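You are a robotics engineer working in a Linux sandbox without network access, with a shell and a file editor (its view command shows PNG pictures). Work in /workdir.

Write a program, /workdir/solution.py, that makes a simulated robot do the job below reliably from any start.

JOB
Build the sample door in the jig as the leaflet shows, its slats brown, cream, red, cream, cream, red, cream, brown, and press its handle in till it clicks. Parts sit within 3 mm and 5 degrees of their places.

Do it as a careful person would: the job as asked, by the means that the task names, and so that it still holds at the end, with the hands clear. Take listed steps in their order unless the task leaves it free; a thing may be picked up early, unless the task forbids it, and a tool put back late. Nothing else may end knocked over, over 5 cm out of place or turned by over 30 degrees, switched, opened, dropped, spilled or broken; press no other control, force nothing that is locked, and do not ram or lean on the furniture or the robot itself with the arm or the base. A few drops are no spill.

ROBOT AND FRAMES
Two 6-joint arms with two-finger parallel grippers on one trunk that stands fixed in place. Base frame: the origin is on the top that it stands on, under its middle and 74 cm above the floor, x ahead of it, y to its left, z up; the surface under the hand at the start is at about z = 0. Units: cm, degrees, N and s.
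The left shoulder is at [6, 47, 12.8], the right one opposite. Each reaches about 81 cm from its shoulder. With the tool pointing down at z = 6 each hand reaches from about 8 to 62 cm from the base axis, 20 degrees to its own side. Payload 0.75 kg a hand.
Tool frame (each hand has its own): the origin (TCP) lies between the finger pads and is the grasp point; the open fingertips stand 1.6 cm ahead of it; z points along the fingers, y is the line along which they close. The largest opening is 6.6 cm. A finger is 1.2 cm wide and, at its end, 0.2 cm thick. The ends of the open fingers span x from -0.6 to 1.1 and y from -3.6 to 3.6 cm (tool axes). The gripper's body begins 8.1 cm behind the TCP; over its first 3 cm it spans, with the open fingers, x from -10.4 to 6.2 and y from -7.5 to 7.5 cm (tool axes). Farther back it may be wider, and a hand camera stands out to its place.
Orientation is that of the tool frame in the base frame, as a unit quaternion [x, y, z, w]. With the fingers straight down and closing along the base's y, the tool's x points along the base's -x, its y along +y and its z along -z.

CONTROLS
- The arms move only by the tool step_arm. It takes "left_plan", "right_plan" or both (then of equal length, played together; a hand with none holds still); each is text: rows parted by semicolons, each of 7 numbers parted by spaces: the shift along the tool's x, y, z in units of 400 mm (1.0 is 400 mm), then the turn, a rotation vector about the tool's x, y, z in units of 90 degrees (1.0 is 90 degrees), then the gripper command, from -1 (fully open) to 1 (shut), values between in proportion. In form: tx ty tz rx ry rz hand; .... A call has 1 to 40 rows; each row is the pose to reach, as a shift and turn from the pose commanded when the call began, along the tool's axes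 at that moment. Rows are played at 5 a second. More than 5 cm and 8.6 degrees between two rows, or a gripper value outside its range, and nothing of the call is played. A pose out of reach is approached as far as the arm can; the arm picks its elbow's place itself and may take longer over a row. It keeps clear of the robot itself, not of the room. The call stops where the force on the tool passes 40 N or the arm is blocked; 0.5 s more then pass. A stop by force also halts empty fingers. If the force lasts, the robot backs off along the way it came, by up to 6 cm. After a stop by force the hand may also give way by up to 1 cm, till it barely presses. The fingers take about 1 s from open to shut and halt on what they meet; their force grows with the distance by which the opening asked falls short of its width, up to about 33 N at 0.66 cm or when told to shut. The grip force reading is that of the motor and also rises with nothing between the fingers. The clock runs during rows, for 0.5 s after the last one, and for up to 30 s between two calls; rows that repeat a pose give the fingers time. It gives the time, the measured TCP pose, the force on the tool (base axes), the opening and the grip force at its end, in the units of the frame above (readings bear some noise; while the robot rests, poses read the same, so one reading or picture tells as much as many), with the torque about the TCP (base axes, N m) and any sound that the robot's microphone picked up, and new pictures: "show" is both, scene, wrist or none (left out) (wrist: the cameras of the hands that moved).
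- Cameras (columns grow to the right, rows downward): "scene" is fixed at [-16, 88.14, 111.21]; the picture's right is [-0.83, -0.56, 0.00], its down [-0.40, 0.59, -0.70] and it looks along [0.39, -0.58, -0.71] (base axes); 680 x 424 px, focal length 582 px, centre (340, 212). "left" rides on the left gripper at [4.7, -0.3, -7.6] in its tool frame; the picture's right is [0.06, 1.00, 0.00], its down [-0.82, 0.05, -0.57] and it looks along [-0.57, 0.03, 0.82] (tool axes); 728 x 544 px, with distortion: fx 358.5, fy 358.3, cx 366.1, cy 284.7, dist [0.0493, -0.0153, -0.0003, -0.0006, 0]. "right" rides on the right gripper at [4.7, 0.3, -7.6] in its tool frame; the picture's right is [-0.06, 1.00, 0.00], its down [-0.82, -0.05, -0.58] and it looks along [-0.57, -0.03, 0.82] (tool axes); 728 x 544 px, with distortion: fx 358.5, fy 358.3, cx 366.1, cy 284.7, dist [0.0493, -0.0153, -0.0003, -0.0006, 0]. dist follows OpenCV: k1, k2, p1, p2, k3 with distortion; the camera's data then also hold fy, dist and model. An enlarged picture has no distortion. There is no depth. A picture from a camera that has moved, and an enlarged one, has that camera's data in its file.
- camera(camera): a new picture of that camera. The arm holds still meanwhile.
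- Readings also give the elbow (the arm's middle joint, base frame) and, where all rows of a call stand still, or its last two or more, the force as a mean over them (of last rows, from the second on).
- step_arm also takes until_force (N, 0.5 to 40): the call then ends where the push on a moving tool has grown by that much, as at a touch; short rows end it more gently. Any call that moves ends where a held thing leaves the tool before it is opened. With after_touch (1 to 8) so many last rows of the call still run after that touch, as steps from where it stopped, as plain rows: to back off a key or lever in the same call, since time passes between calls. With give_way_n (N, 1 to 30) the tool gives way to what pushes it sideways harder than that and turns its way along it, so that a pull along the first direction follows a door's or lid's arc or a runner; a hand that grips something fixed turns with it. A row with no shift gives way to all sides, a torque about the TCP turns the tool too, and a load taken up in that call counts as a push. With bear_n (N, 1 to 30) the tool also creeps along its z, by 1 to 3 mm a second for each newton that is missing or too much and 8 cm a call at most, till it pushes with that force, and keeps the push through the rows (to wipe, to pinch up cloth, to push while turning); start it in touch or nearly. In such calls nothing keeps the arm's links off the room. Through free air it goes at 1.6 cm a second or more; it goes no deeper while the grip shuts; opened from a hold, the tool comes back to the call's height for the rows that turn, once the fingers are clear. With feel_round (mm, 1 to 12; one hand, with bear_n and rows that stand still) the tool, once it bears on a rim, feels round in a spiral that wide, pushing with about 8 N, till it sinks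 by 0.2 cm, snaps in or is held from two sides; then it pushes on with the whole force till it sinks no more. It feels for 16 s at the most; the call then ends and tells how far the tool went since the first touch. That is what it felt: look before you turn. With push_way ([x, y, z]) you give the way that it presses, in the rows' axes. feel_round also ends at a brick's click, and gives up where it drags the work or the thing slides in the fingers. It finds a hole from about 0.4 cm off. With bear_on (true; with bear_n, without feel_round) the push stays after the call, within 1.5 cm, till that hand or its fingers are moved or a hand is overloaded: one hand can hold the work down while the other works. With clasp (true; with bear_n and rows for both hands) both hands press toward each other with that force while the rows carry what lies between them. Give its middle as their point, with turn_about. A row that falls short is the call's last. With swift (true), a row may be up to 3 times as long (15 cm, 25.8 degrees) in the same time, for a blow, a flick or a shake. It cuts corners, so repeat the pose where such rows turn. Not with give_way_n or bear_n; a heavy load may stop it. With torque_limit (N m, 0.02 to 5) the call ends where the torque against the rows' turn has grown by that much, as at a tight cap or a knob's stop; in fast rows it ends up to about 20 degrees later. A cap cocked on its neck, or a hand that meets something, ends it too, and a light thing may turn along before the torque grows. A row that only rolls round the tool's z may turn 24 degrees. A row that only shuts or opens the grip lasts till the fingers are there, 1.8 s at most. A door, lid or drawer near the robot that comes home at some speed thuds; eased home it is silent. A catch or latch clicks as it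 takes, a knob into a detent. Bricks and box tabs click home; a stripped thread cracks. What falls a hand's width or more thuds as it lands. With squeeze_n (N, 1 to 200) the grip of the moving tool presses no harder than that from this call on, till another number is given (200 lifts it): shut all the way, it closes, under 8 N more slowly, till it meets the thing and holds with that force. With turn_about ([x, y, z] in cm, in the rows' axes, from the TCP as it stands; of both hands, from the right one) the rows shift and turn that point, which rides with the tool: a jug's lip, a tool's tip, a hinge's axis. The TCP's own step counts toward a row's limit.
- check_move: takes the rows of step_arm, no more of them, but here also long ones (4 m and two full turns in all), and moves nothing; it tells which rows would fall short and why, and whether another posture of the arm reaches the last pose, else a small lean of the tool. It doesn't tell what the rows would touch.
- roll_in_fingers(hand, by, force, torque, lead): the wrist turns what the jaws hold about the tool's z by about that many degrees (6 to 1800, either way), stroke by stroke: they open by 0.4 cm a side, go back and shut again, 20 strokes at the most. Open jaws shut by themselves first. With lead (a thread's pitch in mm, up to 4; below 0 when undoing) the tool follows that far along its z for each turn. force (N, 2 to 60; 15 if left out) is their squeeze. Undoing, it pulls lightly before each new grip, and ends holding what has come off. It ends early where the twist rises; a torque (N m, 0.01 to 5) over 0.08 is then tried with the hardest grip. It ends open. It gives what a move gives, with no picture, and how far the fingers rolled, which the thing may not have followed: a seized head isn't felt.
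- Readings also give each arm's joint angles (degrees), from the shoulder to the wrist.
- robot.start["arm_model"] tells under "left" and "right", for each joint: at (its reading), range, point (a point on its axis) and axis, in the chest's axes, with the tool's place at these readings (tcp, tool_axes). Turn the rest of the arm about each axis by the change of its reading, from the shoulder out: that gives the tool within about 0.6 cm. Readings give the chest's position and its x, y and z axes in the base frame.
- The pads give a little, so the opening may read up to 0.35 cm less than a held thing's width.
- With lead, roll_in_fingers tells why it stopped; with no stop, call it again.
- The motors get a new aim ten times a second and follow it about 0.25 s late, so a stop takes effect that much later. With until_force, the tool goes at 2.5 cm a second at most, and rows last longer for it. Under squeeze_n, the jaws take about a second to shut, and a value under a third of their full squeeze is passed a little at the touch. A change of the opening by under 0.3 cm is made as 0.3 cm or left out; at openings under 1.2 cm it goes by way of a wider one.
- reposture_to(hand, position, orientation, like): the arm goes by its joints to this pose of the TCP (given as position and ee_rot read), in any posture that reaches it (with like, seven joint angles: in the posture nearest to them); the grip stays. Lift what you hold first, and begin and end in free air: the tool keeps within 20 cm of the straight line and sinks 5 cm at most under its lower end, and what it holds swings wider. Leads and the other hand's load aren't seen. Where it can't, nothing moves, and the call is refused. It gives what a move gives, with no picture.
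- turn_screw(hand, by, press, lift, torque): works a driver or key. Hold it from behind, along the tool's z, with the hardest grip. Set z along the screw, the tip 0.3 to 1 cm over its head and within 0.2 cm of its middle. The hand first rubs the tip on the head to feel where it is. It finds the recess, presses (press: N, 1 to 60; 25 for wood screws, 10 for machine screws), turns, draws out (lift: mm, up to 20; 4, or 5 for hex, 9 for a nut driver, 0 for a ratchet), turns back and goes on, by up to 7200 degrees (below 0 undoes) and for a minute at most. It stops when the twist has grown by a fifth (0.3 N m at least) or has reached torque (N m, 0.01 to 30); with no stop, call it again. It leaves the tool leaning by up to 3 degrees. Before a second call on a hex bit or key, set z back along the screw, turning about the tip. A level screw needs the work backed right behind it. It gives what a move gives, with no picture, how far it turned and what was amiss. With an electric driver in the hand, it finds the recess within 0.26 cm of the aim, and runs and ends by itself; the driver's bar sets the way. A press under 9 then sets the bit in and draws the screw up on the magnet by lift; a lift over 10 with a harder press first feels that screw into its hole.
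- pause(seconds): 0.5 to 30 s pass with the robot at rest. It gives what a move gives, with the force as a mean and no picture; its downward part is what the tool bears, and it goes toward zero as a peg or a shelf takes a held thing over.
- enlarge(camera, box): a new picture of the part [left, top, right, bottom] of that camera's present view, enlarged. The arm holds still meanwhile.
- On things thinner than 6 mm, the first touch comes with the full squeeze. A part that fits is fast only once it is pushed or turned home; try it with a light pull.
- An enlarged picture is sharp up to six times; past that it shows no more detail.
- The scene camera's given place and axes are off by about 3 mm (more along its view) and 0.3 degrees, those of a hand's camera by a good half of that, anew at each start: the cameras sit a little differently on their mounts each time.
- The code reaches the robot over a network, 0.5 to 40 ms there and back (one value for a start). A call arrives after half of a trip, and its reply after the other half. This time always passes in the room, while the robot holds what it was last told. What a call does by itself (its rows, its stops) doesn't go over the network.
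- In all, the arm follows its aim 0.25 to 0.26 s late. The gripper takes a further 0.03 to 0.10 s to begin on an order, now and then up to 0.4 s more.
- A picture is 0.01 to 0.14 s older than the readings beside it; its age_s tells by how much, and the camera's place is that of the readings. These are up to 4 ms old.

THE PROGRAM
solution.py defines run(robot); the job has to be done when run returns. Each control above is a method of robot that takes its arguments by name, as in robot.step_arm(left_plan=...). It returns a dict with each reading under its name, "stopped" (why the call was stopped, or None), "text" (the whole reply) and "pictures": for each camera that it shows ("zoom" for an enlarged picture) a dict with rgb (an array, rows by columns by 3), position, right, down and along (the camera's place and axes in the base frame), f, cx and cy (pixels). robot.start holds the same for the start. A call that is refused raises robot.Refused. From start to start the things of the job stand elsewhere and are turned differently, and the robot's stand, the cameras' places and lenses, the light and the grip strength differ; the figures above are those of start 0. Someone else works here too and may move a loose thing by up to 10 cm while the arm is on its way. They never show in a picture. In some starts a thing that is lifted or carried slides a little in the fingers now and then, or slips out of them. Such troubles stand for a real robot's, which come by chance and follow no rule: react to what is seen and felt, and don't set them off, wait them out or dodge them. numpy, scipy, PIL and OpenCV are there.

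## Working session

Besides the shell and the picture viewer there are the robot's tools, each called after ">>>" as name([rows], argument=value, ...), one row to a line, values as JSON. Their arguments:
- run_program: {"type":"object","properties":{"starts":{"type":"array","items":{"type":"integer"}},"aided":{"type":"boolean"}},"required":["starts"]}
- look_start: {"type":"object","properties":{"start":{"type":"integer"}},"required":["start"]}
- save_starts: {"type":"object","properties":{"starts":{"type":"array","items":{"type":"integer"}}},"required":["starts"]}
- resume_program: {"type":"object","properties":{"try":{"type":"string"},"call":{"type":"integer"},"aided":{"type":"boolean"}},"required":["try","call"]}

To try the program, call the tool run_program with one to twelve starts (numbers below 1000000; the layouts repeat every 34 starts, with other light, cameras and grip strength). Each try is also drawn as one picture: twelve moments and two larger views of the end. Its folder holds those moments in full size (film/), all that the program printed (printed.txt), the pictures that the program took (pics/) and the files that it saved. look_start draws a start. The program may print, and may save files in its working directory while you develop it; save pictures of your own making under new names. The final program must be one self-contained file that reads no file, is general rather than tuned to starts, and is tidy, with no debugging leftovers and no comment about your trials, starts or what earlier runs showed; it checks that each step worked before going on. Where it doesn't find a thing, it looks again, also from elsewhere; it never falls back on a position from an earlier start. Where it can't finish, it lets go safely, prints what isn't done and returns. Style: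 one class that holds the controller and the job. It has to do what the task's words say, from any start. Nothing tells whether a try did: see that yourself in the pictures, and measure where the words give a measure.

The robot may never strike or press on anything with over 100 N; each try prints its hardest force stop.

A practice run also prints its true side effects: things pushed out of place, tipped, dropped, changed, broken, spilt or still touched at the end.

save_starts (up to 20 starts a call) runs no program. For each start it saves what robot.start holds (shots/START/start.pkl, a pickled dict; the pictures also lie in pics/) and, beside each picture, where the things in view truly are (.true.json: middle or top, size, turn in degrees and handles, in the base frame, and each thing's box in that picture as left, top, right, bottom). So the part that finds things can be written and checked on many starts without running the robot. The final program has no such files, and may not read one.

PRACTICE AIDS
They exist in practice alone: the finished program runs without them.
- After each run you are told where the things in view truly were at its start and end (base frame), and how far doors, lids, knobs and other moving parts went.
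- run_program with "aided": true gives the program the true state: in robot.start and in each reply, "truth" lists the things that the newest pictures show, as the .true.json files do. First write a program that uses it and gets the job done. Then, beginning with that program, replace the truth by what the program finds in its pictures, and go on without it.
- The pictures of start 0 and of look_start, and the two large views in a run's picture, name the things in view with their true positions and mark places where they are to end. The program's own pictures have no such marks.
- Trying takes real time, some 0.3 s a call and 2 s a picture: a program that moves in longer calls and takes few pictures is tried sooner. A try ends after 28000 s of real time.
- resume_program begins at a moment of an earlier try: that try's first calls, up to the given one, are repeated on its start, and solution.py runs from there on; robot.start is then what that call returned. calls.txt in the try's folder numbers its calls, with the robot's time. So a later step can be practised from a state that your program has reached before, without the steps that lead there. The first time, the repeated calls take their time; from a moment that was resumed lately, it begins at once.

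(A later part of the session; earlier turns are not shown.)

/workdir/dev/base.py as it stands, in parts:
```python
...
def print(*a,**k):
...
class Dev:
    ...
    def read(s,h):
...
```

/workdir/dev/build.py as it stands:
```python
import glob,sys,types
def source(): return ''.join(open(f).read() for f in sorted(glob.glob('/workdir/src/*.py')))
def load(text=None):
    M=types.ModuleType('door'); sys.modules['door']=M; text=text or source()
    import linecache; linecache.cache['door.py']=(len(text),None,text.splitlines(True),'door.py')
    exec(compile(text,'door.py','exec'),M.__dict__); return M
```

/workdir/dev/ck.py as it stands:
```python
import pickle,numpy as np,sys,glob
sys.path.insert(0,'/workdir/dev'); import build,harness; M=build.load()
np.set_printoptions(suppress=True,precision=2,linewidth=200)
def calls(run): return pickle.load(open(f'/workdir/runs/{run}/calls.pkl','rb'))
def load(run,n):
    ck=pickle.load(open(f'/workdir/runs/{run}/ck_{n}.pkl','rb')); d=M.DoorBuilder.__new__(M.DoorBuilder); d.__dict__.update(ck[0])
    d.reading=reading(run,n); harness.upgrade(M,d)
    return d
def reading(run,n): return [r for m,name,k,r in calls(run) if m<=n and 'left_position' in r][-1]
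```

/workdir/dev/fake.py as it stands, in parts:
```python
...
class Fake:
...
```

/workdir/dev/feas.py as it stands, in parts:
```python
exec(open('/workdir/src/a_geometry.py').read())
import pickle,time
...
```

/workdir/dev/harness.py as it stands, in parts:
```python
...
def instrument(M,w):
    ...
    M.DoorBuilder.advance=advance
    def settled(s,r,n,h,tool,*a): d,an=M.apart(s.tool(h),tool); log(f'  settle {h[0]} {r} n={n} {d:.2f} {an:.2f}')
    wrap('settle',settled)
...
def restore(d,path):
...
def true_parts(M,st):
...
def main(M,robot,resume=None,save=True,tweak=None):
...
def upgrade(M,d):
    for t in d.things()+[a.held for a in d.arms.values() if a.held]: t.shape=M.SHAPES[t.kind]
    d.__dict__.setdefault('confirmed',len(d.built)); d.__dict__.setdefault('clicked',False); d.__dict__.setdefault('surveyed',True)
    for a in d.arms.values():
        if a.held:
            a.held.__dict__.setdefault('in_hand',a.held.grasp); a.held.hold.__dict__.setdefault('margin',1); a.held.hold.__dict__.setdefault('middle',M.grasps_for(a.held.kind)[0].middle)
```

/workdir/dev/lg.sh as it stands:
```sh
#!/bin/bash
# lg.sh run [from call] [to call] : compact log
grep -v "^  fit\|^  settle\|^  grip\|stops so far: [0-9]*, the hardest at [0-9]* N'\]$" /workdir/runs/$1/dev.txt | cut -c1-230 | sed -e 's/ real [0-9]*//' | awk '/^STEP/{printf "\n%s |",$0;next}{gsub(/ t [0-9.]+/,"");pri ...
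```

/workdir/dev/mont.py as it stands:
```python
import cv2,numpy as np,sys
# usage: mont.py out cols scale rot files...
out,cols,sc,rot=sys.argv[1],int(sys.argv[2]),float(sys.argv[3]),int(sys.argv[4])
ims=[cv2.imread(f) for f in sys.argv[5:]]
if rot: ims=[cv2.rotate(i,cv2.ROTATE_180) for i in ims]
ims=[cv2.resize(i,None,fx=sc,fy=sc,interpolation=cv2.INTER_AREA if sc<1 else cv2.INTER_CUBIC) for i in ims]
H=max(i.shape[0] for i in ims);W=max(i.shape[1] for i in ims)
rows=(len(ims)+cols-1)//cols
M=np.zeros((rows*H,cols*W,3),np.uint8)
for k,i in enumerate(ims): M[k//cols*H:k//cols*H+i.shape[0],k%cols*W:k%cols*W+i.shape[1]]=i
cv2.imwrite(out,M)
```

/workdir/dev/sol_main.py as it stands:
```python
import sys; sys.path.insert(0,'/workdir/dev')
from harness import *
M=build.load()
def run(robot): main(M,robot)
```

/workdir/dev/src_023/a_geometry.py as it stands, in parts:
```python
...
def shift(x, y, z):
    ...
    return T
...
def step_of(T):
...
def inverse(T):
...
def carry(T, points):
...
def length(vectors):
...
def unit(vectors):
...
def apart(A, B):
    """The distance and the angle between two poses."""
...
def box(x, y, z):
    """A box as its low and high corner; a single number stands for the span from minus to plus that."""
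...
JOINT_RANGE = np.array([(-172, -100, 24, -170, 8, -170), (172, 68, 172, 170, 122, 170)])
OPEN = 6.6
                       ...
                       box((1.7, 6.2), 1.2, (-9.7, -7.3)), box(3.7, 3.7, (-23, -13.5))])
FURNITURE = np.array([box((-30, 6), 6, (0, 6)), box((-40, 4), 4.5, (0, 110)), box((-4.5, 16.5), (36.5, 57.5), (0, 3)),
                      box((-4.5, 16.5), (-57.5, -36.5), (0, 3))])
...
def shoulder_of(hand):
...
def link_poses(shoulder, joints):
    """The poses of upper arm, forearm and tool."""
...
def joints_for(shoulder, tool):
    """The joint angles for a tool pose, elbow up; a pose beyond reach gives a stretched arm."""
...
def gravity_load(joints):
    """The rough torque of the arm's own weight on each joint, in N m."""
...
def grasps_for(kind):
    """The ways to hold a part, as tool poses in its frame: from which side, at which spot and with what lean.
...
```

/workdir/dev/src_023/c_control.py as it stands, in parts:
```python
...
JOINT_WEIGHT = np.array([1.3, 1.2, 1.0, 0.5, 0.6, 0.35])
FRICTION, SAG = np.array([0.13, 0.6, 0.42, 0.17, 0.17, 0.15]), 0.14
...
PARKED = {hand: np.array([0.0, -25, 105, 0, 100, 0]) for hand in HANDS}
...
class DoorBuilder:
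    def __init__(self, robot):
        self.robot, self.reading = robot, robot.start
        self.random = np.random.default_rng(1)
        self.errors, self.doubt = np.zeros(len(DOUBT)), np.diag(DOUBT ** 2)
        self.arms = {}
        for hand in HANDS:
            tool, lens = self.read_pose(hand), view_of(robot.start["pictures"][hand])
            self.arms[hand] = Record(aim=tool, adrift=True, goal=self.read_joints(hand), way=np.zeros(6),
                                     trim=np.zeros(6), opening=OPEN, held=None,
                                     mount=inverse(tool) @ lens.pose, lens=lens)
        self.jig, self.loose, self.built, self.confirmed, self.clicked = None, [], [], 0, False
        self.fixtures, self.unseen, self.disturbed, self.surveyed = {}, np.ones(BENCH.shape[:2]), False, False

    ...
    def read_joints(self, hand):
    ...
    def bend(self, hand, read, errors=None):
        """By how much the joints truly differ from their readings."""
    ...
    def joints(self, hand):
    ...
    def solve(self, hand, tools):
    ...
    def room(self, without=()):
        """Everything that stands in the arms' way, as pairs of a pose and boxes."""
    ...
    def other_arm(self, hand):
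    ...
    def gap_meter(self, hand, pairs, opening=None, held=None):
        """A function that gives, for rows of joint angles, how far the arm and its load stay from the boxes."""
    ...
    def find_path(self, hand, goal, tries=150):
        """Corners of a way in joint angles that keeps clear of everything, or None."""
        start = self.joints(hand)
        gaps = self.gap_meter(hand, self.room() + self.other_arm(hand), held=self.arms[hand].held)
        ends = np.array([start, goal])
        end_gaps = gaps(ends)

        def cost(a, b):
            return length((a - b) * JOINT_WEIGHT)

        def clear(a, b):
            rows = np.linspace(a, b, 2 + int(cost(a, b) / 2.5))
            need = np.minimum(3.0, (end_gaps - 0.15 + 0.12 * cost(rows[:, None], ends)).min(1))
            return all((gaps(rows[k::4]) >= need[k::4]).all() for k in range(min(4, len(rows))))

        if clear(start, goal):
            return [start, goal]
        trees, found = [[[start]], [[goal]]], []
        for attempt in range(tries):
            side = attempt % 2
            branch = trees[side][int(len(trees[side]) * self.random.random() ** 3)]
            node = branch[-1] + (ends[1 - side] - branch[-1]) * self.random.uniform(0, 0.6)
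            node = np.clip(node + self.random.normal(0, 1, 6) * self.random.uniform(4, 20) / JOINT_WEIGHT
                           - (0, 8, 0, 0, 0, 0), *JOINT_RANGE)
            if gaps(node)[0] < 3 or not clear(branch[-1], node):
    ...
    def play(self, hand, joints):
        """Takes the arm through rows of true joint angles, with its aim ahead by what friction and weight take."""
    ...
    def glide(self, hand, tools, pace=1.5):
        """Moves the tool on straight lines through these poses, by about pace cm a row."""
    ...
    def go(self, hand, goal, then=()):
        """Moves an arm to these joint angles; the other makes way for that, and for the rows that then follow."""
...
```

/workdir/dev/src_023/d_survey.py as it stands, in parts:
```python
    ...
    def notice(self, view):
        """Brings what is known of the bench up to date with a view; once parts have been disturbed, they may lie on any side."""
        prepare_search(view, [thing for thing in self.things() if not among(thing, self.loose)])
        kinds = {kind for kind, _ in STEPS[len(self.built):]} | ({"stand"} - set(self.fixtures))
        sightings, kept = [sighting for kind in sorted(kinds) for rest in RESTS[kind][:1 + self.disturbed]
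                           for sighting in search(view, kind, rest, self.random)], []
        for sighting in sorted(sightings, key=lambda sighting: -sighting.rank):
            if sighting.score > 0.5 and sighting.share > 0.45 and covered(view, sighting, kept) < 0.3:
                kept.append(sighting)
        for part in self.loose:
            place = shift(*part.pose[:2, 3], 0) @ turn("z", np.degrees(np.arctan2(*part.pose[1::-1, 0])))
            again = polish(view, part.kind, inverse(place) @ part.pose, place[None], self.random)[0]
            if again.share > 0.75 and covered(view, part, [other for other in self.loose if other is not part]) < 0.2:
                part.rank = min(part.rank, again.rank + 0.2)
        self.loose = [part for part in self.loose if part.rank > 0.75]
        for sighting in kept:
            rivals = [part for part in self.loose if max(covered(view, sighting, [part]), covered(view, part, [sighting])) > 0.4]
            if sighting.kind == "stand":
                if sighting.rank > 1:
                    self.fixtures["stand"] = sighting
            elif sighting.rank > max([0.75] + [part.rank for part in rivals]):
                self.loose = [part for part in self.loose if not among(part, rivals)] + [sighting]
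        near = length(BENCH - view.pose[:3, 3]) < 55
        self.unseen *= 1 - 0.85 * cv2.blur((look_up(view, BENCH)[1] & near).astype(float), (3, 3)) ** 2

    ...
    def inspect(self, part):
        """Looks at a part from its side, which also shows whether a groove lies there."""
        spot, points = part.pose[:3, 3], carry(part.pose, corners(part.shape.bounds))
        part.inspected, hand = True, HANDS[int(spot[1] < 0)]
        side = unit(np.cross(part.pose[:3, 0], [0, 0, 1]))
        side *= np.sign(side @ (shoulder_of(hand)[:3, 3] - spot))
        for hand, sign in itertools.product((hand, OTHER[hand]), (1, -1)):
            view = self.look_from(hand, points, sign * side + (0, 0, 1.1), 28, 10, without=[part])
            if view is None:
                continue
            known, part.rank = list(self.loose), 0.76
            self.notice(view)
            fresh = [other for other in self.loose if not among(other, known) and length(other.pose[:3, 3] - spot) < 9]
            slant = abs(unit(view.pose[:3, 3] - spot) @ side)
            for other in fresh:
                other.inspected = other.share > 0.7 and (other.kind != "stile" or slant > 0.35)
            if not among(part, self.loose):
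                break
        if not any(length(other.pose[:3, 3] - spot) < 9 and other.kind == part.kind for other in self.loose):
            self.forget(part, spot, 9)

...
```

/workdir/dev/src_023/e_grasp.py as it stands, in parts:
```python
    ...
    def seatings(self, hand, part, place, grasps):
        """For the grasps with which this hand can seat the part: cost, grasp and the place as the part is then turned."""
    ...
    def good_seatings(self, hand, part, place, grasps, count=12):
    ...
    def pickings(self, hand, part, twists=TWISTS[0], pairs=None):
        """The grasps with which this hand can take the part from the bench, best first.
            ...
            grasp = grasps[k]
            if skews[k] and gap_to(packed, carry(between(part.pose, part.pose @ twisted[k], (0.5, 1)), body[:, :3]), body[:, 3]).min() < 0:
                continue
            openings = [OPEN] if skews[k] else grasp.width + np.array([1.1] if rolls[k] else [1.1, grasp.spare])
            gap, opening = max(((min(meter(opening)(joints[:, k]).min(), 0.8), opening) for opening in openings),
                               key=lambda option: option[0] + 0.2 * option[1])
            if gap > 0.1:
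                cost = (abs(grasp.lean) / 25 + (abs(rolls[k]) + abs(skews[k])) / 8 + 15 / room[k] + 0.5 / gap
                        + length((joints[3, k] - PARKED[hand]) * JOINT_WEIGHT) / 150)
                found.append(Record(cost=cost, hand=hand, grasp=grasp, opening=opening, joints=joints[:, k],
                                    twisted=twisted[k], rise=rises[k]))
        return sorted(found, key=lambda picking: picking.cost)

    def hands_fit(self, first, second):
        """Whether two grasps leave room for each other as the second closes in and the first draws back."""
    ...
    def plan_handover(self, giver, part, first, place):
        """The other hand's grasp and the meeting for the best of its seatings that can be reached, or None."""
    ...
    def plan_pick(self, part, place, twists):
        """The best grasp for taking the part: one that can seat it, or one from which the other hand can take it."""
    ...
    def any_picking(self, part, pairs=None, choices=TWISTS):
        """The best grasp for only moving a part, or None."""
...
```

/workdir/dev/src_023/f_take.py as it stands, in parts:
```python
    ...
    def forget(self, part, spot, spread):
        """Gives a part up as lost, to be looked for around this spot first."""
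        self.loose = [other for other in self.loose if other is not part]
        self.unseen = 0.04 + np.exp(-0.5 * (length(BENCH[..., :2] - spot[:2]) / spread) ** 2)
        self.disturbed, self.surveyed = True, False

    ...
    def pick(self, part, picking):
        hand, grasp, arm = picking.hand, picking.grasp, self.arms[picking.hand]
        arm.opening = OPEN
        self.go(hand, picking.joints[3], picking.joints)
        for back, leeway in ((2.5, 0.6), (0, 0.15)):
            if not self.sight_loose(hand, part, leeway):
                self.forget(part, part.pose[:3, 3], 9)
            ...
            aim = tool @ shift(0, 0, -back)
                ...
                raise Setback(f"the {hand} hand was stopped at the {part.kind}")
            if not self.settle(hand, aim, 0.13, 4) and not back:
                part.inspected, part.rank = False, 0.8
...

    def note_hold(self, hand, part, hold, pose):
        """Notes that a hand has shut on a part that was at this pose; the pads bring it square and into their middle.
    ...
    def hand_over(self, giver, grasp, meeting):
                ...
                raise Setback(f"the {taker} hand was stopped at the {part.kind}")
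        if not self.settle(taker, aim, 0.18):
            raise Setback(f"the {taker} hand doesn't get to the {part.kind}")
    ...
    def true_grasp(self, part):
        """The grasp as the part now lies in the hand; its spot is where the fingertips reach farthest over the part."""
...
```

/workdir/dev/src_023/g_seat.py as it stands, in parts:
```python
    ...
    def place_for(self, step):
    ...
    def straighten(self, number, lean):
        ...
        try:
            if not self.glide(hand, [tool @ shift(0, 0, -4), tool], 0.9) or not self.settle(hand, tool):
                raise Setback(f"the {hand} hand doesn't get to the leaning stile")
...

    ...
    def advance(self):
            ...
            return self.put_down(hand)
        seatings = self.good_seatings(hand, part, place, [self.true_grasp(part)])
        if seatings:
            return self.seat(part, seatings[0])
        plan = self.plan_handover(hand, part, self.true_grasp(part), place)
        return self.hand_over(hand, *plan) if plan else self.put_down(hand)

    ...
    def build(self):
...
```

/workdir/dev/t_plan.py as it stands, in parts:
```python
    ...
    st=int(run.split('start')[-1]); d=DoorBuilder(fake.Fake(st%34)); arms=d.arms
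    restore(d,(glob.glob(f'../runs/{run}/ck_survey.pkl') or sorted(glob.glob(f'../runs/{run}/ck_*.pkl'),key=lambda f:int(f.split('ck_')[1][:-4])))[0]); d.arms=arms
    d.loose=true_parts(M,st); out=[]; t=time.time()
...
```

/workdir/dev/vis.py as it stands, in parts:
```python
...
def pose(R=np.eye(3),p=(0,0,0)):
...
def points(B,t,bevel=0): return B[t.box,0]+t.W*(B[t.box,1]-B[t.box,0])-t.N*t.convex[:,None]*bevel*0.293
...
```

```bash
cd /workdir; python - <<'E'
import re
def sub(f,a,b,n=1):
    s=open('src/'+f).read(); assert s.count(a)>=1,(f,a); assert n==0 or s.count(a)==n,(f,a,s.count(a)); open('src/'+f,'w').write(s.replace(a,b))
sub('a_geometry.py','''FURNITURE = np.array(''','''HAND_KNOBS = np.array([(x, side * y, z, radius) for side in (-1, 1) for x, y, z, radius in (
    (0.6, 3.4, 1.4, 0.3), (0, 4.4, -3, 2.4), (0, 6.1, -8.5, 2.1), (5, 0, -8.5, 1.6), (-9.4, 0, -11.7, 2.6), (0, 0, -18, 4))])
FURNITURE = np.array(''')
sub('c_control.py','''        self.fixtures, self.unseen, self.disturbed''','''        self.failed_grasps = []
        self.fixtures, self.unseen, self.disturbed''')
sub('c_control.py','''        gaps = self.gap_meter(hand, self.room() + self.other_arm(hand), held=self.arms[hand].held)
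        ends = np.array([start, goal])
        end_gaps = gaps(ends)

''','''        meter = self.gap_meter(hand, self.room() + self.other_arm(hand), held=self.arms[hand].held)
        ends = np.array([start, goal])

        def gaps(joints):
            return np.minimum(meter(joints), own_gap(joints) + 1.5)

''')
sub('c_control.py','''        if clear(start, goal):
            return''','''        end_gaps = gaps(ends)
        if clear(start, goal):
            return''')
sub('e_grasp.py','''                        + length((joints[3, k] - PARKED[hand]) * JOINT_WEIGHT) / 150)
''','''                        + length((joints[3, k] - PARKED[hand]) * JOINT_WEIGHT) / 150
                        + sum(5 / (1 + (length(step_of(inverse(failed) @ tools[k]) / (1, 1, 1, 8, 8, 8)) / 3) ** 2)
                              for failed in self.failed_grasps))
''')
sub('e_grasp.py','''joints=joints[:, k],
                                    twisted''','''joints=joints[:, k],
                                    tool=tools[k], twisted''')
sub('f_take.py','''        arm.opening = OPEN
        self.go(hand, picking.joints[3], picking.joints)
''','''        arm.opening = OPEN
        self.failed_grasps.append(picking.tool)
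        self.go(hand, picking.joints[3], picking.joints)
''')
sub('f_take.py','''            if not self.settle(hand, aim, 0.13, 4) and not back:''','''            if self.settle(hand, aim, 0.13, 4 if back else 2) > 0.55 and not back:''')
sub('f_take.py','''        self.loose = [other for other in self.loose if other is not part]
        self.note_hold(''','''        self.loose, self.failed_grasps = [other for other in self.loose if other is not part], self.failed_grasps[:-1]
        self.note_hold(''')
sub('f_take.py','''if not self.settle(taker, aim, 0.18):''','''if self.settle(taker, aim, 0.18, 8) > 0.45:''')
sub('g_seat.py','''or not self.settle(hand, tool):''','''or self.settle(hand, tool) > 0.4:''')
sub('d_survey.py','''other.inspected = other.share > 0.7 and (other.kind != "stile" or slant > 0.35)''','''same = (other.kind, other.stuff) == (part.kind, part.stuff)
                other.inspected = (same or other.share > 0.7) and (other.kind != "stile" or slant > 0.35)''')
sub('d_survey.py','''sighting.share > 0.45 and''','''sighting.share > (0.35 if self.disturbed else 0.45) and''')
E
python dev/edit.py <<'E'
@@ joints_for
def gap_to_box(points, bounds):
    return length(points - points.clip(*bounds))


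def own_gap(joints):
    """How far the hand stays outside the zones that the robot keeps free around that arm's base and upper arm."""
    upper, _, tool = link_poses(shift(0, 0, 12.8), joints)
    knobs = carry(tool, HAND_KNOBS[:, :3])
    turret = np.hypot(np.maximum(length(knobs[..., :2]) - 6.2, 0), np.maximum(knobs[..., 2] - 4.1, 0)) - 6
    rest = np.minimum(gap_to_box(knobs, box((-13.8, 0), 5.2, 5.9)),
                      gap_to_box(carry(inverse(upper), knobs), box(0, 3, (0, 30)))) - 4.1
    return (np.minimum(turret, rest) - HAND_KNOBS[:, 3]).min(-1)


def slack(joints):
    """How many degrees the nearest joint is from the end of its range, or the arm from folding onto itself."""
    return np.minimum(np.minimum(joints - JOINT_RANGE[0], JOINT_RANGE[1] - joints).min(-1), 3 * own_gap(joints))
@@ step_aside
    def settle(self, hand, tool, within=0.12, tries=5):
        """Nudges the joints till the tool is at this pose or meets something; gives the distance that is left.

        The wrist moves in jerks, so the big joints make up for it.
        """
        arm, trim = self.arms[hand], self.arms[hand].trim
        for attempt in range(tries + 1):
            now, wanted = self.tool(hand), tool.copy()
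            far, angle = apart(now, tool)
            if unit(now[:3, 3] - tool[:3, 3]) @ self.reading[hand + "_force"] > 12:
                arm.trim = trim
                self.glide(hand, [now])
                break
            if attempt == tries or (far < within and angle < 0.55):
                break
            if angle < 0.45:
                wanted[:3, :3] = now[:3, :3]
            error = np.clip(self.solve(hand, wanted) - self.joints(hand), -1.5, 1.5)
            error[3:] *= abs(error[3:]) > 0.17
            way = np.where(abs(error) > 0.04, np.sign(error), arm.way)
            nudge = error * (1 if attempt < 2 else 0.75) + 0.85 * FRICTION * (way - arm.way)
            aim = joints_for(shoulder_of(hand), arm.aim) + nudge
            arm.way, arm.goal = way, self.read_joints(hand) + error
            arm.trim = np.clip(aim - arm.goal + SAG * gravity_load(arm.goal) - FRICTION * way, -1.5, 1.5)
            if not self.play(hand, (arm.goal + self.bend(hand, arm.goal))[None]):
                return np.inf
        return far
E
sed -i "s/d.__dict__.setdefault('surveyed',True)/d.__dict__.setdefault('surveyed',True); d.__dict__.setdefault('failed_grasps',[])/" dev/harness.py
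sed -i "s/log(f'  settle {h\[0\]} {r} n/log(f'  settle {h[0]} {r:.2f} n/" dev/harness.py
cd dev; sed -i 's/d.arms=arms$/d.arms=arms; d.failed_grasps=[]/' t_plan.py; time python t_plan.py 023_start41 023_start46 023_start45 023_start47
```

```text
41 [ 40. -10.] [MOVE rail [  8. -33.] True] rd rd rh(5) lh(3) lh lh lh rh rh lh lh lh rh rd3 20s
46 [ 31. -10.] [MOVE slat [14. 34.] True] rh rd rh(5) lh(3) lh rh lh [NO rail [ 30. -53.] 0] lh lh lh lh lh rd3 28s
45 [41. -0.] [MOVE slat [48. 12.] True] rd rd rh(5) lh(3) lh lh lh rh lh lh lh lh rh rd3 20s
47 [31. -0.] [MOVE slat [43. -0.] True] rh rd lh(5) lh(3) lh lh lh rh rh lh lh lh rh rd3 28s
real	1m35.664s
user	1m33.623s
sys	0m2.105s
```

```bash
cd /workdir/dev; cat > t7.py <<'E'
from harness import *
import fake,glob
M=fake.M; globals().update({k:v for k,v in M.__dict__.items() if k[0]!='_'})
run='023_start46'; st=46; d=DoorBuilder(fake.Fake(st%34)); arms=d.arms
restore(d,sorted(glob.glob(f'../runs/{run}/ck_*.pkl'),key=lambda f:int(f.split('ck_')[1][:-4]))[0]); d.arms=arms; d.failed_grasps=[]
d.loose=true_parts(M,st)
for p in d.loose: print(p.kind,p.pose[:2,3],np.degrees(np.arctan2(*p.pose[1::-1,0])).round())
print(d.fixtures['stand'].pose[:2,3],np.degrees(np.arctan2(*d.fixtures['stand'].pose[1::-1,0])))
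part=[p for p in d.loose if p.kind=='rail' and p.pose[1,3]<-50][0]
d.loose=[part]
for tw in TWISTS[:3]:
    P=d.pickings('right',part,tw); print(len(P),[(p.grasp.spot,p.grasp.lean,round(p.cost,1)) for p in P[:60]])
    print(d.plan_pick(part,d.place_for(7),tw) is not None)
on=d.good_seatings('left',part,d.place_for(7),grasps_for('rail'),40); print([(s.grasp.side,s.grasp.spot,s.grasp.lean) for s in on])
E
python t7.py
```

```text
stile [ 45.3 -39.7] 7.0
stile [ 35.5 -47.1] -1.0
rail [13.1 -8.3] 26.0
slat [35.1 18. ] -101.0
slat [8.7 6. ] -100.0
slat [ 47.3 -13.4] -71.0
slat [14.4 34.4] -162.0
rail [ 30.  -52.7] 0.0
slat [44.4 23.4] -84.0
slat [17.9 18.6] 67.0
slat [39.9 27.7] 92.0
slat [27.2 21.9] 107.0
slotted rail [  6.  -28.4] -85.0
handle [ 41.5 -30.4] 32.0
[ 16.96 -27.32] -88.89049033387424
70 [(5, 0, np.float64(1.3)), (4, 0, np.float64(1.3)), (3, 0, np.float64(1.3)), (1, 0, np.float64(1.4)), (0, 0, np.float64(1.5)), (-1, 0, np.float64(1.6)), (5, 12, np.float64(1.7)), (4, 12, np.float64(1.7)), (3, 12, np.float64(1.8)), (-3, 0, np.float64(1.8)), (1, 12, np.float64(1.8)), (0, 12, np.float64(1.8)), (-1, 12, np.float64(1.9)), (-4, 0, np.float64(2.0)), (5, -12, np.float64(2.0)), (4, -12, np.float64(2.0)), (3, -12, np.float64(2.0)), (-3, 12, np.float64(2.0)), (-4, 12, np.float64(2.1)), (1, -12, np.float64(2.1)), (-5, 0, np.float64(2.2)), (0, -12, np.float64(2.2)), (-5, 12, np.float64(2.3)), (0, 25, np.float64(2.4)), (-1, -12, np.float64(2.4)), (1, 25, np.float64(2.4)), (-1, 25, np.float64(2.4)), (3, 25, np.float64(2.4)), (4, 25, np.float64(2.5)), (5, 25, np.float64(2.5)), (-3, 25, np.float64(2.5)), (-4, 25, np.float64(2.6)), (-5, 25, np.float64(2.7)), (-3, -12, np.float64(2.8)), (-3, 35, np.float64(2.9)), (-1, 35, np.float64(3.0)), (0, 35, np.float64(3.0)), (-4, 35, np.float64(3.0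)), (1, 35, np.float64(3.0)), (-5, 35, np.float64(3.1)), (3, 35, np.float64(3.1)), (-4, -12, np.float64(3.2)), (4, 35, np.float64(3.2)), (5, 35, np.float64(3.3)), (0, -25, np.float64(3.4)), (-4, 0, np.float64(3.4)), (-5, 0, np.float64(3.4)), (1, -25, np.float64(3.5)), (3, -25, np.float64(3.5)), (5, -25, np.float64(3.6)), (4, -25, np.float64(3.6)), (-1, -25, np.float64(3.7)), (-3, 0, np.float64(3.7)), (1, -12, np.float64(3.8)), (-5, -12, np.float64(3.8)), (3, -12, np.float64(3.9)), (4, -12, np.float64(4.1)), (5, -12, np.float64(4.4)), (-1, 0, np.float64(4.6)), (0, -12, np.float64(4.6))]
True
170 [(5, 0, np.float64(3.1)), (4, 0, np.float64(3.2)), (5, 0, np.float64(3.2)), (3, 0, np.float64(3.2)), (4, 0, np.float64(3.2)), (3, 0, np.float64(3.3)), (1, 0, np.float64(3.3)), (1, 0, np.float64(3.4)), (0, 0, np.float64(3.4)), (0, 0, np.float64(3.4)), (-1, 0, np.float64(3.5)), (-1, 0, np.float64(3.5)), (5, 12, np.float64(3.6)), (4, 12, np.float64(3.6)), (3, 12, np.float64(3.6)), (-3, 0, np.float64(3.7)), (3, 12, np.float64(3.7)), (1, 12, np.float64(3.7)), (4, 12, np.float64(3.7)), (5, 12, np.float64(3.7)), (1, 12, np.float64(3.7)), (0, 12, np.float64(3.7)), (3, 0, np.float64(3.7)), (-3, 0, np.float64(3.8)), (0, 12, np.float64(3.8)), (-4, 0, np.float64(3.8)), (1, 0, np.float64(3.8)), (4, 0, np.float64(3.8)), (5, -12, np.float64(3.8)), (-1, 12, np.float64(3.8)), (-1, 12, np.float64(3.8)), (5, 0, np.float64(3.8)), (5, -12, np.float64(3.8)), (4, -12, np.float64(3.8)), (4, -12, np.float64(3.8)), (3, -12, np.float64(3.9)), (0, 0, np.float64(3.9)), (3, -12, np.float64(3.9)), (-5, 0, np.float64(3.9)), (-3, 12, np.float64(3.9)), (-3, 12, np.float64(3.9)), (-4, 0, np.float64(4.0)), (-1, 0, np.float64(4.0)), (1, -12, np.float64(4.0)), (1, -12, np.float64(4.0)), (-4, 12, np.float64(4.0)), (-4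, 12, np.float64(4.0)), (0, -12, np.float64(4.1)), (0, -12, np.float64(4.1)), (-5, 12, np.float64(4.2)), (-5, 12, np.float64(4.2)), (-1, -12, np.float64(4.2)), (0, 25, np.float64(4.2)), (-3, 12, np.float64(4.2)), (-3, 0, np.float64(4.3)), (1, 25, np.float64(4.3)), (-5, 0, np.float64(4.3)), (-1, 25, np.float64(4.3)), (5, -12, np.float64(4.3)), (3, 25, np.float64(4.3))]
True
225 [(5, 0, np.float64(4.8)), (4, 0, np.float64(4.9)), (5, 0, np.float64(4.9)), (3, 0, np.float64(4.9)), (4, 0, np.float64(4.9)), (3, 0, np.float64(5.0)), (1, 0, np.float64(5.0)), (1, 0, np.float64(5.0)), (0, 0, np.float64(5.1)), (0, 0, np.float64(5.1)), (-1, 0, np.float64(5.1)), (5, 0, np.float64(5.2)), (4, 0, np.float64(5.2)), (-1, 0, np.float64(5.2)), (3, 0, np.float64(5.2)), (5, 12, np.float64(5.3)), (-3, 0, np.float64(5.3)), (4, 12, np.float64(5.3)), (3, 12, np.float64(5.3)), (1, 0, np.float64(5.4)), (-4, 0, np.float64(5.4)), (1, 12, np.float64(5.4)), (0, 0, np.float64(5.4)), (5, -12, np.float64(5.4)), (0, 12, np.float64(5.4)), (1, 12, np.float64(5.5)), (0, 12, np.float64(5.5)), (3, 12, np.float64(5.5)), (5, -12, np.float64(5.5)), (4, 12, np.float64(5.5)), (5, 12, np.float64(5.5)), (4, -12, np.float64(5.5)), (-1, 12, np.float64(5.5)), (-1, 12, np.float64(5.5)), (-5, 0, np.float64(5.5)), (4, -12, np.float64(5.5)), (-1, 0, np.float64(5.5)), (-3, 0, np.float64(5.6)), (3, -12, np.float64(5.6)), (3, -12, np.float64(5.6)), (-3, 12, np.float64(5.6)), (0, 12, np.float64(5.6)), (1, 12, np.float64(5.7)), (-3, 12, np.float64(5.7)), (1, -12, np.float64(5.7)), (-1, 12, np.float64(5.7)), (3, 0, np.float64(5.7)), (3, 12, np.float64(5.7)), (-4, 12, np.float64(5.7)), (4, 12, np.float64(5.7)), (4, 0, np.float64(5.7)), (-3, 0, np.float64(5.7)), (5, 12, np.float64(5.7)), (0, -12, np.float64(5.8)), (1, -12, np.float64(5.8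)), (5, 0, np.float64(5.8)), (-4, 12, np.float64(5.8)), (-4, 0, np.float64(5.8)), (-3, 12, np.float64(5.8)), (-5, 12, np.float64(5.8))]
True
[(3, 0, 45), (1, 0, 45), (1, 0, -45), (3, 0, -45), (3, 0, 45), (1, 0, 45), (3, 0, -45), (1, 0, -45), (3, 1, 45), (1, 1, 45), (1, -1, -45), (3, -1, -45), (3, 1, 45), (1, 1, 45), (1, -1, -45), (3, -1, -45), (3, -1, 45), (1, -1, 45), (1, 1, -45), (3, 1, -45), (3, 3, 45), (1, 3, 45), (3, -3, -45), (1, -3, -45), (3, -3, -45), (1, -3, -45), (3, 3, 45), (1, 3, 45), (3, -3, 45), (1, -3, 45), (3, 3, -45), (1, 3, -45), (3, -4, -45), (1, -4, -45), (3, 4, 45), (1, 4, 45), (3, 4, 45), (1, 4, 45), (3, -4, -45), (1, -4, -45)]
```

```bash
cd /workdir/dev; cat > t7.py <<'E'
from harness import *
import fake,glob
M=fake.M; globals().update({k:v for k,v in M.__dict__.items() if k[0]!='_'})
run='023_start46'; st=46; d=DoorBuilder(fake.Fake(st%34)); arms=d.arms
restore(d,sorted(glob.glob(f'../runs/{run}/ck_*.pkl'),key=lambda f:int(f.split('ck_')[1][:-4]))[0]); d.arms=arms; d.failed_grasps=[]
L=true_parts(M,st)
for s in range(7): L[s].pose=L[s].place=d.place_for(s); d.built.append(L[s])
d.loose=L[7:]; part=L[7]
print(d.jig.pose[:2,3],np.degrees(np.arctan2(*d.jig.pose[1::-1,0])))
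for h in HANDS:
    S=d.seatings(h,part,d.place_for(7),grasps_for('rail'))
    on=d.good_seatings(h,part,d.place_for(7),grasps_for('rail'),40); print(h,len(S),[(s.grasp.side,s.grasp.spot,s.grasp.lean) for s in on])
P=d.pickings('right',part); print(len(P))
on=d.good_seatings('left',part,d.place_for(7),grasps_for('rail'),40)
print(max(d.hands_fit(p.grasp,s.grasp) for p in P[:60] for s in on))
print(d.plan_pick(part,d.place_for(7),TWISTS[0]) is not None)
E
python t7.py
```

```text
[ 30.74 -10.04] 90.85468708206793
left 268 []
right 636 [(3, 0, 0), (1, 0, 0), (3, 0, 0), (1, 0, 0), (3, 0, 12), (1, 0, 12), (3, 0, -12), (1, 0, -12), (3, 0, 25), (3, 0, -25), (1, 0, -25), (1, 0, 25), (3, 0, 0), (1, 0, 0), (3, 0, 0), (1, 0, 0), (3, 1, 0), (1, 1, 0), (3, -1, 0), (1, -1, 0), (3, 0, -12), (1, 0, -12), (3, 0, 12), (1, 0, 12), (3, 0, -25), (1, 0, -25), (3, 0, 25), (1, 0, 25), (3, -1, 12), (1, -1, 12), (3, 1, -12), (1, 1, -12), (3, 1, 12), (1, 1, 12), (3, -1, -12), (1, -1, -12), (3, 0, 35), (1, 0, 35), (3, 0, -35), (1, 0, -35)]
70Traceback (most recent call last):
  File "/workdir/dev/t7.py", line 15, in <module>
    print(max(d.hands_fit(p.grasp,s.grasp) for p in P[:60] for s in on))
          ~~~^^^^^^^^^^^^^^^^^^^^^^^^^^^^^^^^^^^^^^^^^^^^^^^^^^^^^^^^^^
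ValueError: max() iterable argument is empty
```

```bash
cd /workdir; python dev/edit.py <<'E'
@@ plan_handover
    def plan_relay(self, giver, part, first, place):
        """As plan_handover, where the other hand is only to hold the part while the giver takes a new grasp."""
        onward = self.good_seatings(giver, part, place, grasps_for(part.kind))
        grasps = (grasp for grasp in sorted(grasps_for(part.kind), key=lambda grasp: abs(grasp.lean) + 5 * abs(grasp.spot))
                  if self.hands_fit(first, grasp) > 0.9 and any(self.hands_fit(grasp, s.grasp) > 1.2 for s in onward))
        for grasp in itertools.islice(grasps, 8):
            meeting = self.meeting(giver, part, first, grasp, PARKED[OTHER[giver]])
            if meeting:
                return grasp, meeting
        return None
E
python - <<'E'
def sub(f,a,b,n=1):
    s=open('src/'+f).read(); assert s.count(a)==n,(f,a,s.count(a)); open('src/'+f,'w').write(s.replace(a,b))
sub('g_seat.py','''        seatings = self.good_seatings(hand, part, place, [self.true_grasp(part)])
''','''        grasp = self.true_grasp(part)
        seatings = self.good_seatings(hand, part, place, [grasp])
''')
sub('g_seat.py','''self.plan_handover(hand, part, self.true_grasp(part), place)''','''self.plan_handover(hand, part, grasp, place) or self.plan_relay(hand, part, grasp, place)''')
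E
cd dev; cat >> t7.py <<'E'
E
sed -i '/^P=d.pickings/,$d' t7.py; cat >> t7.py <<'E'
t=time.time(); p=d.any_picking(part); g=p.grasp; print(p.hand,g.spot,g.lean)
r=d.plan_relay(p.hand,part,g,d.place_for(7)); print(r[0].side,r[0].spot,r[0].lean,r[1].pose[:3,3],time.time()-t)
r=d.plan_handover('left',part,r[0],d.place_for(7)); print(r[0].side,r[0].spot,r[0].lean,r[1].pose[:3,3],time.time()-t)
E
python t7.py | tail -3; ls ../runs/023_start46/ck_* | tr '\n' ' '; ./lg.sh 023_start46 | grep -n "STEP [4-7]" | cut -c1-100 | head -20;  ./lg.sh 023_start41 | grep -n "STEP [6-7]" | cut -c1-100 | head
```

```text
right 0 0
2 -5 0 [41.4   8.47 30.58] 0.4290430545806885
1 0 25 [25.2  -7.36 31.95] 0.8480465412139893
../runs/023_start46/ck_103.pkl ../runs/023_start46/ck_104.pkl ../runs/023_start46/ck_106.pkl ../runs/023_start46/ck_114.pkl ../runs/023_start46/ck_131.pkl ../runs/023_start46/ck_132.pkl ../runs/023_start46/ck_142.pkl ../runs/023_start46/ck_156.pkl ../runs/023_start46/ck_189.pkl ../runs/023_start46/ck_190.pkl ../runs/023_start46/ck_200.pkl ../runs/023_start46/ck_214.pkl ../runs/023_start46/ck_230.pkl ../runs/023_start46/ck_231.pkl ../runs/023_start46/ck_245.pkl ../runs/023_start46/ck_259.pkl ../runs/023_start46/ck_274.pkl ../runs/023_start46/ck_275.pkl ../runs/023_start46/ck_289.pkl ../runs/023_start46/ck_306.pkl ../runs/023_start46/ck_325.pkl ../runs/023_start46/ck_326.pkl ../runs/023_start46/ck_330.pkl ../runs/023_start46/ck_334.pkl ../runs/023_start46/ck_338.pkl ../runs/023_start46/ck_342.pkl ../runs/023_start46/ck_346.pkl ../runs/023_start46/ck_350.pkl ../runs/023_start46/ck_354.pkl ../runs/023_start46/ck_358.pkl ../runs/023_start46/ck_362.pkl ../runs/023_start46/ck_366.pkl ../runs/023_start46/ck_370.pkl ../runs/023_start46/ck_374.pkl ../runs/023_start46/ck_378.pkl ../runs/023_start46/ck_382.pkl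 ../runs/023_start46/ck_52.pkl ../runs/023_start46/ck_54.pkl ../runs/023_start46/ck_63.pkl ../runs/023_start46/ck_78.pkl 18:STEP 4 None call 230 t 344.3 | confirm [] call 230;   heights [-0.02  0.01];
19:STEP 4 None call 231 t 344.3 | pick ['slat'] call 231; step_aside ['right'] call 231;
20:STEP 4 left call 245 t 370.8 | hand_over ['left'] call 246;
21:STEP 4 right call 259 t 385.7 | watch ['slat'] call 260;
22:STEP 5 None call 274 t 411.3 | confirm [] call 274;   heights [0.11 0.04];
23:STEP 5 None call 275 t 411.3 | pick ['slat'] call 275;
24:STEP 5 right call 289 t 432.2 | hand_over ['right'] call 290; step_aside ['left'] call 290;
25:STEP 5 left call 306 t 458.2 | watch ['slat'] call 307;
26:STEP 6 None call 325 t 487.1 | confirm [] call 325;   heights [-0.02 -0.03];
27:STEP 6 None call 326 t 487.1 | pick ['slat'] call 326; step_aside ['right'] call 326;   STOP left
28:STEP 6 None call 330 t 500.7 | pick ['slat'] call 330;   STOP left call 334 [-82. -34. 151.   1. 
29:STEP 6 None call 334 t 504.9 | pick ['slat'] call 334;   STOP left call 338 [-82. -34. 151.   1. 
30:STEP 6 None call 338 t 509.0 | pick ['slat'] call 338;   STOP left call 342 [-83. -34. 151.   1. 
31:STEP 6 None call 342 t 512.9 | pick ['slat'] call 342;   STOP left call 346 [-82. -33. 151.   1. 
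32:STEP 6 None call 346 t 517.0 | pick ['slat'] call 346;   STOP left call 350 [-83. -34. 151.   2. 
33:STEP 6 None call 350 t 521.3 | pick ['slat'] call 350;   STOP left call 354 [-82. -33. 151.   1. 
34:STEP 6 None call 354 t 525.7 | pick ['slat'] call 354;   STOP left call 358 [-83. -33. 151.   1. 
35:STEP 6 None call 358 t 530.1 | pick ['slat'] call 358;   STOP left call 362 [-82. -33. 151.   1. 
36:STEP 6 None call 362 t 534.6 | pick ['slat'] call 362;   STOP left call 366 [-82. -32. 151.   1. 
37:STEP 6 None call 366 t 538.9 | pick ['slat'] call 366;   STOP left call 370 [-82. -32. 151.   1. 
26:STEP 6 None call 307 t 457.2 | confirm [] call 307;   heights [-0.03  0.05];
27:STEP 6 None call 308 t 457.2 | pick ['slat'] call 308;
28:STEP 6 left call 316 t 468.2 | hand_over ['left'] call 317;
29:STEP 6 right call 334 t 486.9 | watch ['slat'] call 335;
30:STEP 7 None call 350 t 515.1 | confirm [] call 350;   heights [-0.16 -0.15];
31:STEP 7 None call 351 t 515.1 | inspect ['rail'] call 351;
32:STEP 7 None call 353 t 519.3 | pick ['rail'] call 353;   STOP right call 356 [ 98. -28. 150.  -1.
33:STEP 7 None call 356 t 525.8 | pick ['rail'] call 356;   STOP right call 360 [ 98. -28. 150.  -1.
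34:STEP 7 None call 362 t 532.4 | pick ['rail'] call 362;   STOP right call 365 [ 97. -28. 150.  -1.
35:STEP 7 None call 367 t 538.2 | pick ['rail'] call 367;   STOP right call 370 [ 98. -27. 150.  -1.
```

```bash
cd /workdir/dev; cat > t8.py <<'E'
from ck import *
d=load('023_start48',704); part=[p for p in d.loose if p.stuff=='cream'][0]; print(part.pose)
for tw in M.TWISTS:
    P=[p for h in M.HANDS for p in d.pickings(h,part,tw)]; print(tw,len(P),[(p.hand,p.grasp.spot,p.grasp.lean,round(p.opening,1),round(float(p.cost),1)) for p in P[:3]])
E
python t8.py; python mont.py /tmp/m.jpg 2 1 0 ../runs/023_start48/pics/$(ls ../runs/023_start48/pics | grep png | tail -1) ../runs/023_start48/film/$(ls ../runs/023_start48/film | tail -1)
```

```text
[[-0.03 -0.    1.   56.97]
 [ 1.   -0.    0.03 32.49]
 [ 0.    1.    0.    0.65]
 [ 0.    0.    0.    1.  ]]
[(0, 0)] 0 []
[(-15, 0), (15, 0)] 140 [('left', 5, 0, np.float64(2.7), 3.8), ('left', 5, 0, np.float64(2.7), 3.8), ('left', 4, 0, np.float64(2.7), 3.9)]
[(-28, 0), (28, 0)] 132 [('left', 3, 0, np.float64(2.7), 5.3), ('left', 4, 0, np.float64(2.7), 5.3), ('left', 1, 0, np.float64(2.7), 5.3)]
[(0, -20), (0, 20)] 0 []
[(0, -38), (0, 38)] 0 []
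[(-20, -35), (-20, 35), (20, -35), (20, 35)] 0 []
```

```bash
cd /workdir; cat > solution.py <<'E'
import sys; sys.path.insert(0,'/workdir/dev')
from harness import *
M=build.load()
def run(robot): main(M,robot,resume=('023_start48',702))
E
```

```text
(no output)
```

>>> resume_program(try="023_start48", call=702)

```text
start 48: the program ran to its end; ended at 1301 s after 205 calls; force stops 0; side effects: none; picture: runs/025_start48/film.png
truly, at the start (base frame, cm): grooved oak stile middle [42.8, -30.7, 1.0], turned -93.0 degrees; grooved oak stile middle [42.1, -39.5, 1.0], turned -105.0 degrees; plain oak rail middle [17.4, -5.4, 1.5], turned 86.0 degrees; walnut slat middle [55.3, -7.5, 0.8], turned -11.0 degrees; maple slat middle [16.2, 14.8, 0.8], turned -72.0 degrees; cherry slat middle [51.5, 30.5, 0.8], turned -89.0 degrees; maple slat middle [38.5, 30.1, 0.8], turned -73.0 degrees; plain oak rail middle [7.8, -29.1, 1.5], turned 51.0 degrees; maple slat middle [55.3, 32.1, 0.8], turned -86.0 degrees; cherry slat middle [24.3, 34.5, 0.8], turned 86.0 degrees; maple slat middle [26.6, 2.0, 0.8], turned 56.0 degrees; walnut slat middle [53.4, 11.3, 0.8], turned -106.0 degrees; slotted oak rail middle [61.9, -18.2, 1.5], turned -22.0 degrees; brass carrying handle middle [41.1, -22.6, 0.7], turned 20.0 degrees; leaflet middle [67.8, 32.5, 13.3], turned -90.0 degrees
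truly, at the end (base frame, cm): grooved oak stile middle [41.0, -9.1, 12.8], turned -90.0 degrees; grooved oak stile middle [41.0, 9.1, 12.8], turned 90.0 degrees; plain oak rail middle [41.0, 0.0, 13.9], turned 90.0 degrees; walnut slat middle [41.0, -0.1, 20.9], turned 90.0 degrees; maple slat middle [41.0, 0.0, 8.4], turned 90.0 degrees; cherry slat middle [41.0, 0.0, 10.0], turned -90.0 degrees; maple slat middle [41.0, 0.0, 11.6], turned 90.0 degrees; plain oak rail middle [41.0, 0.0, 4.5], turned -90.0 degrees; maple slat middle [41.0, 0.0, 19.3], turned -90.0 degrees; cherry slat middle [41.0, 0.0, 17.7], turned -90.0 degrees; maple slat middle [41.0, 0.0, 16.2], turned 90.0 degrees; walnut slat middle [41.0, 0.0, 6.8], turned -90.0 degrees; slotted oak rail middle [41.0, 0.1, 23.2], turned -90.0 degrees; brass carrying handle middle [41.0, 0.1, 25.9], turned 90.0 degrees
The door is built and its handle has clicked in.
The tops of the stiles are within 1.6 mm of their places.
```

```bash
cd /workdir; cp dev/sol_main.py solution.py; cp -r src dev/src_026
```

```text
(no output)
```

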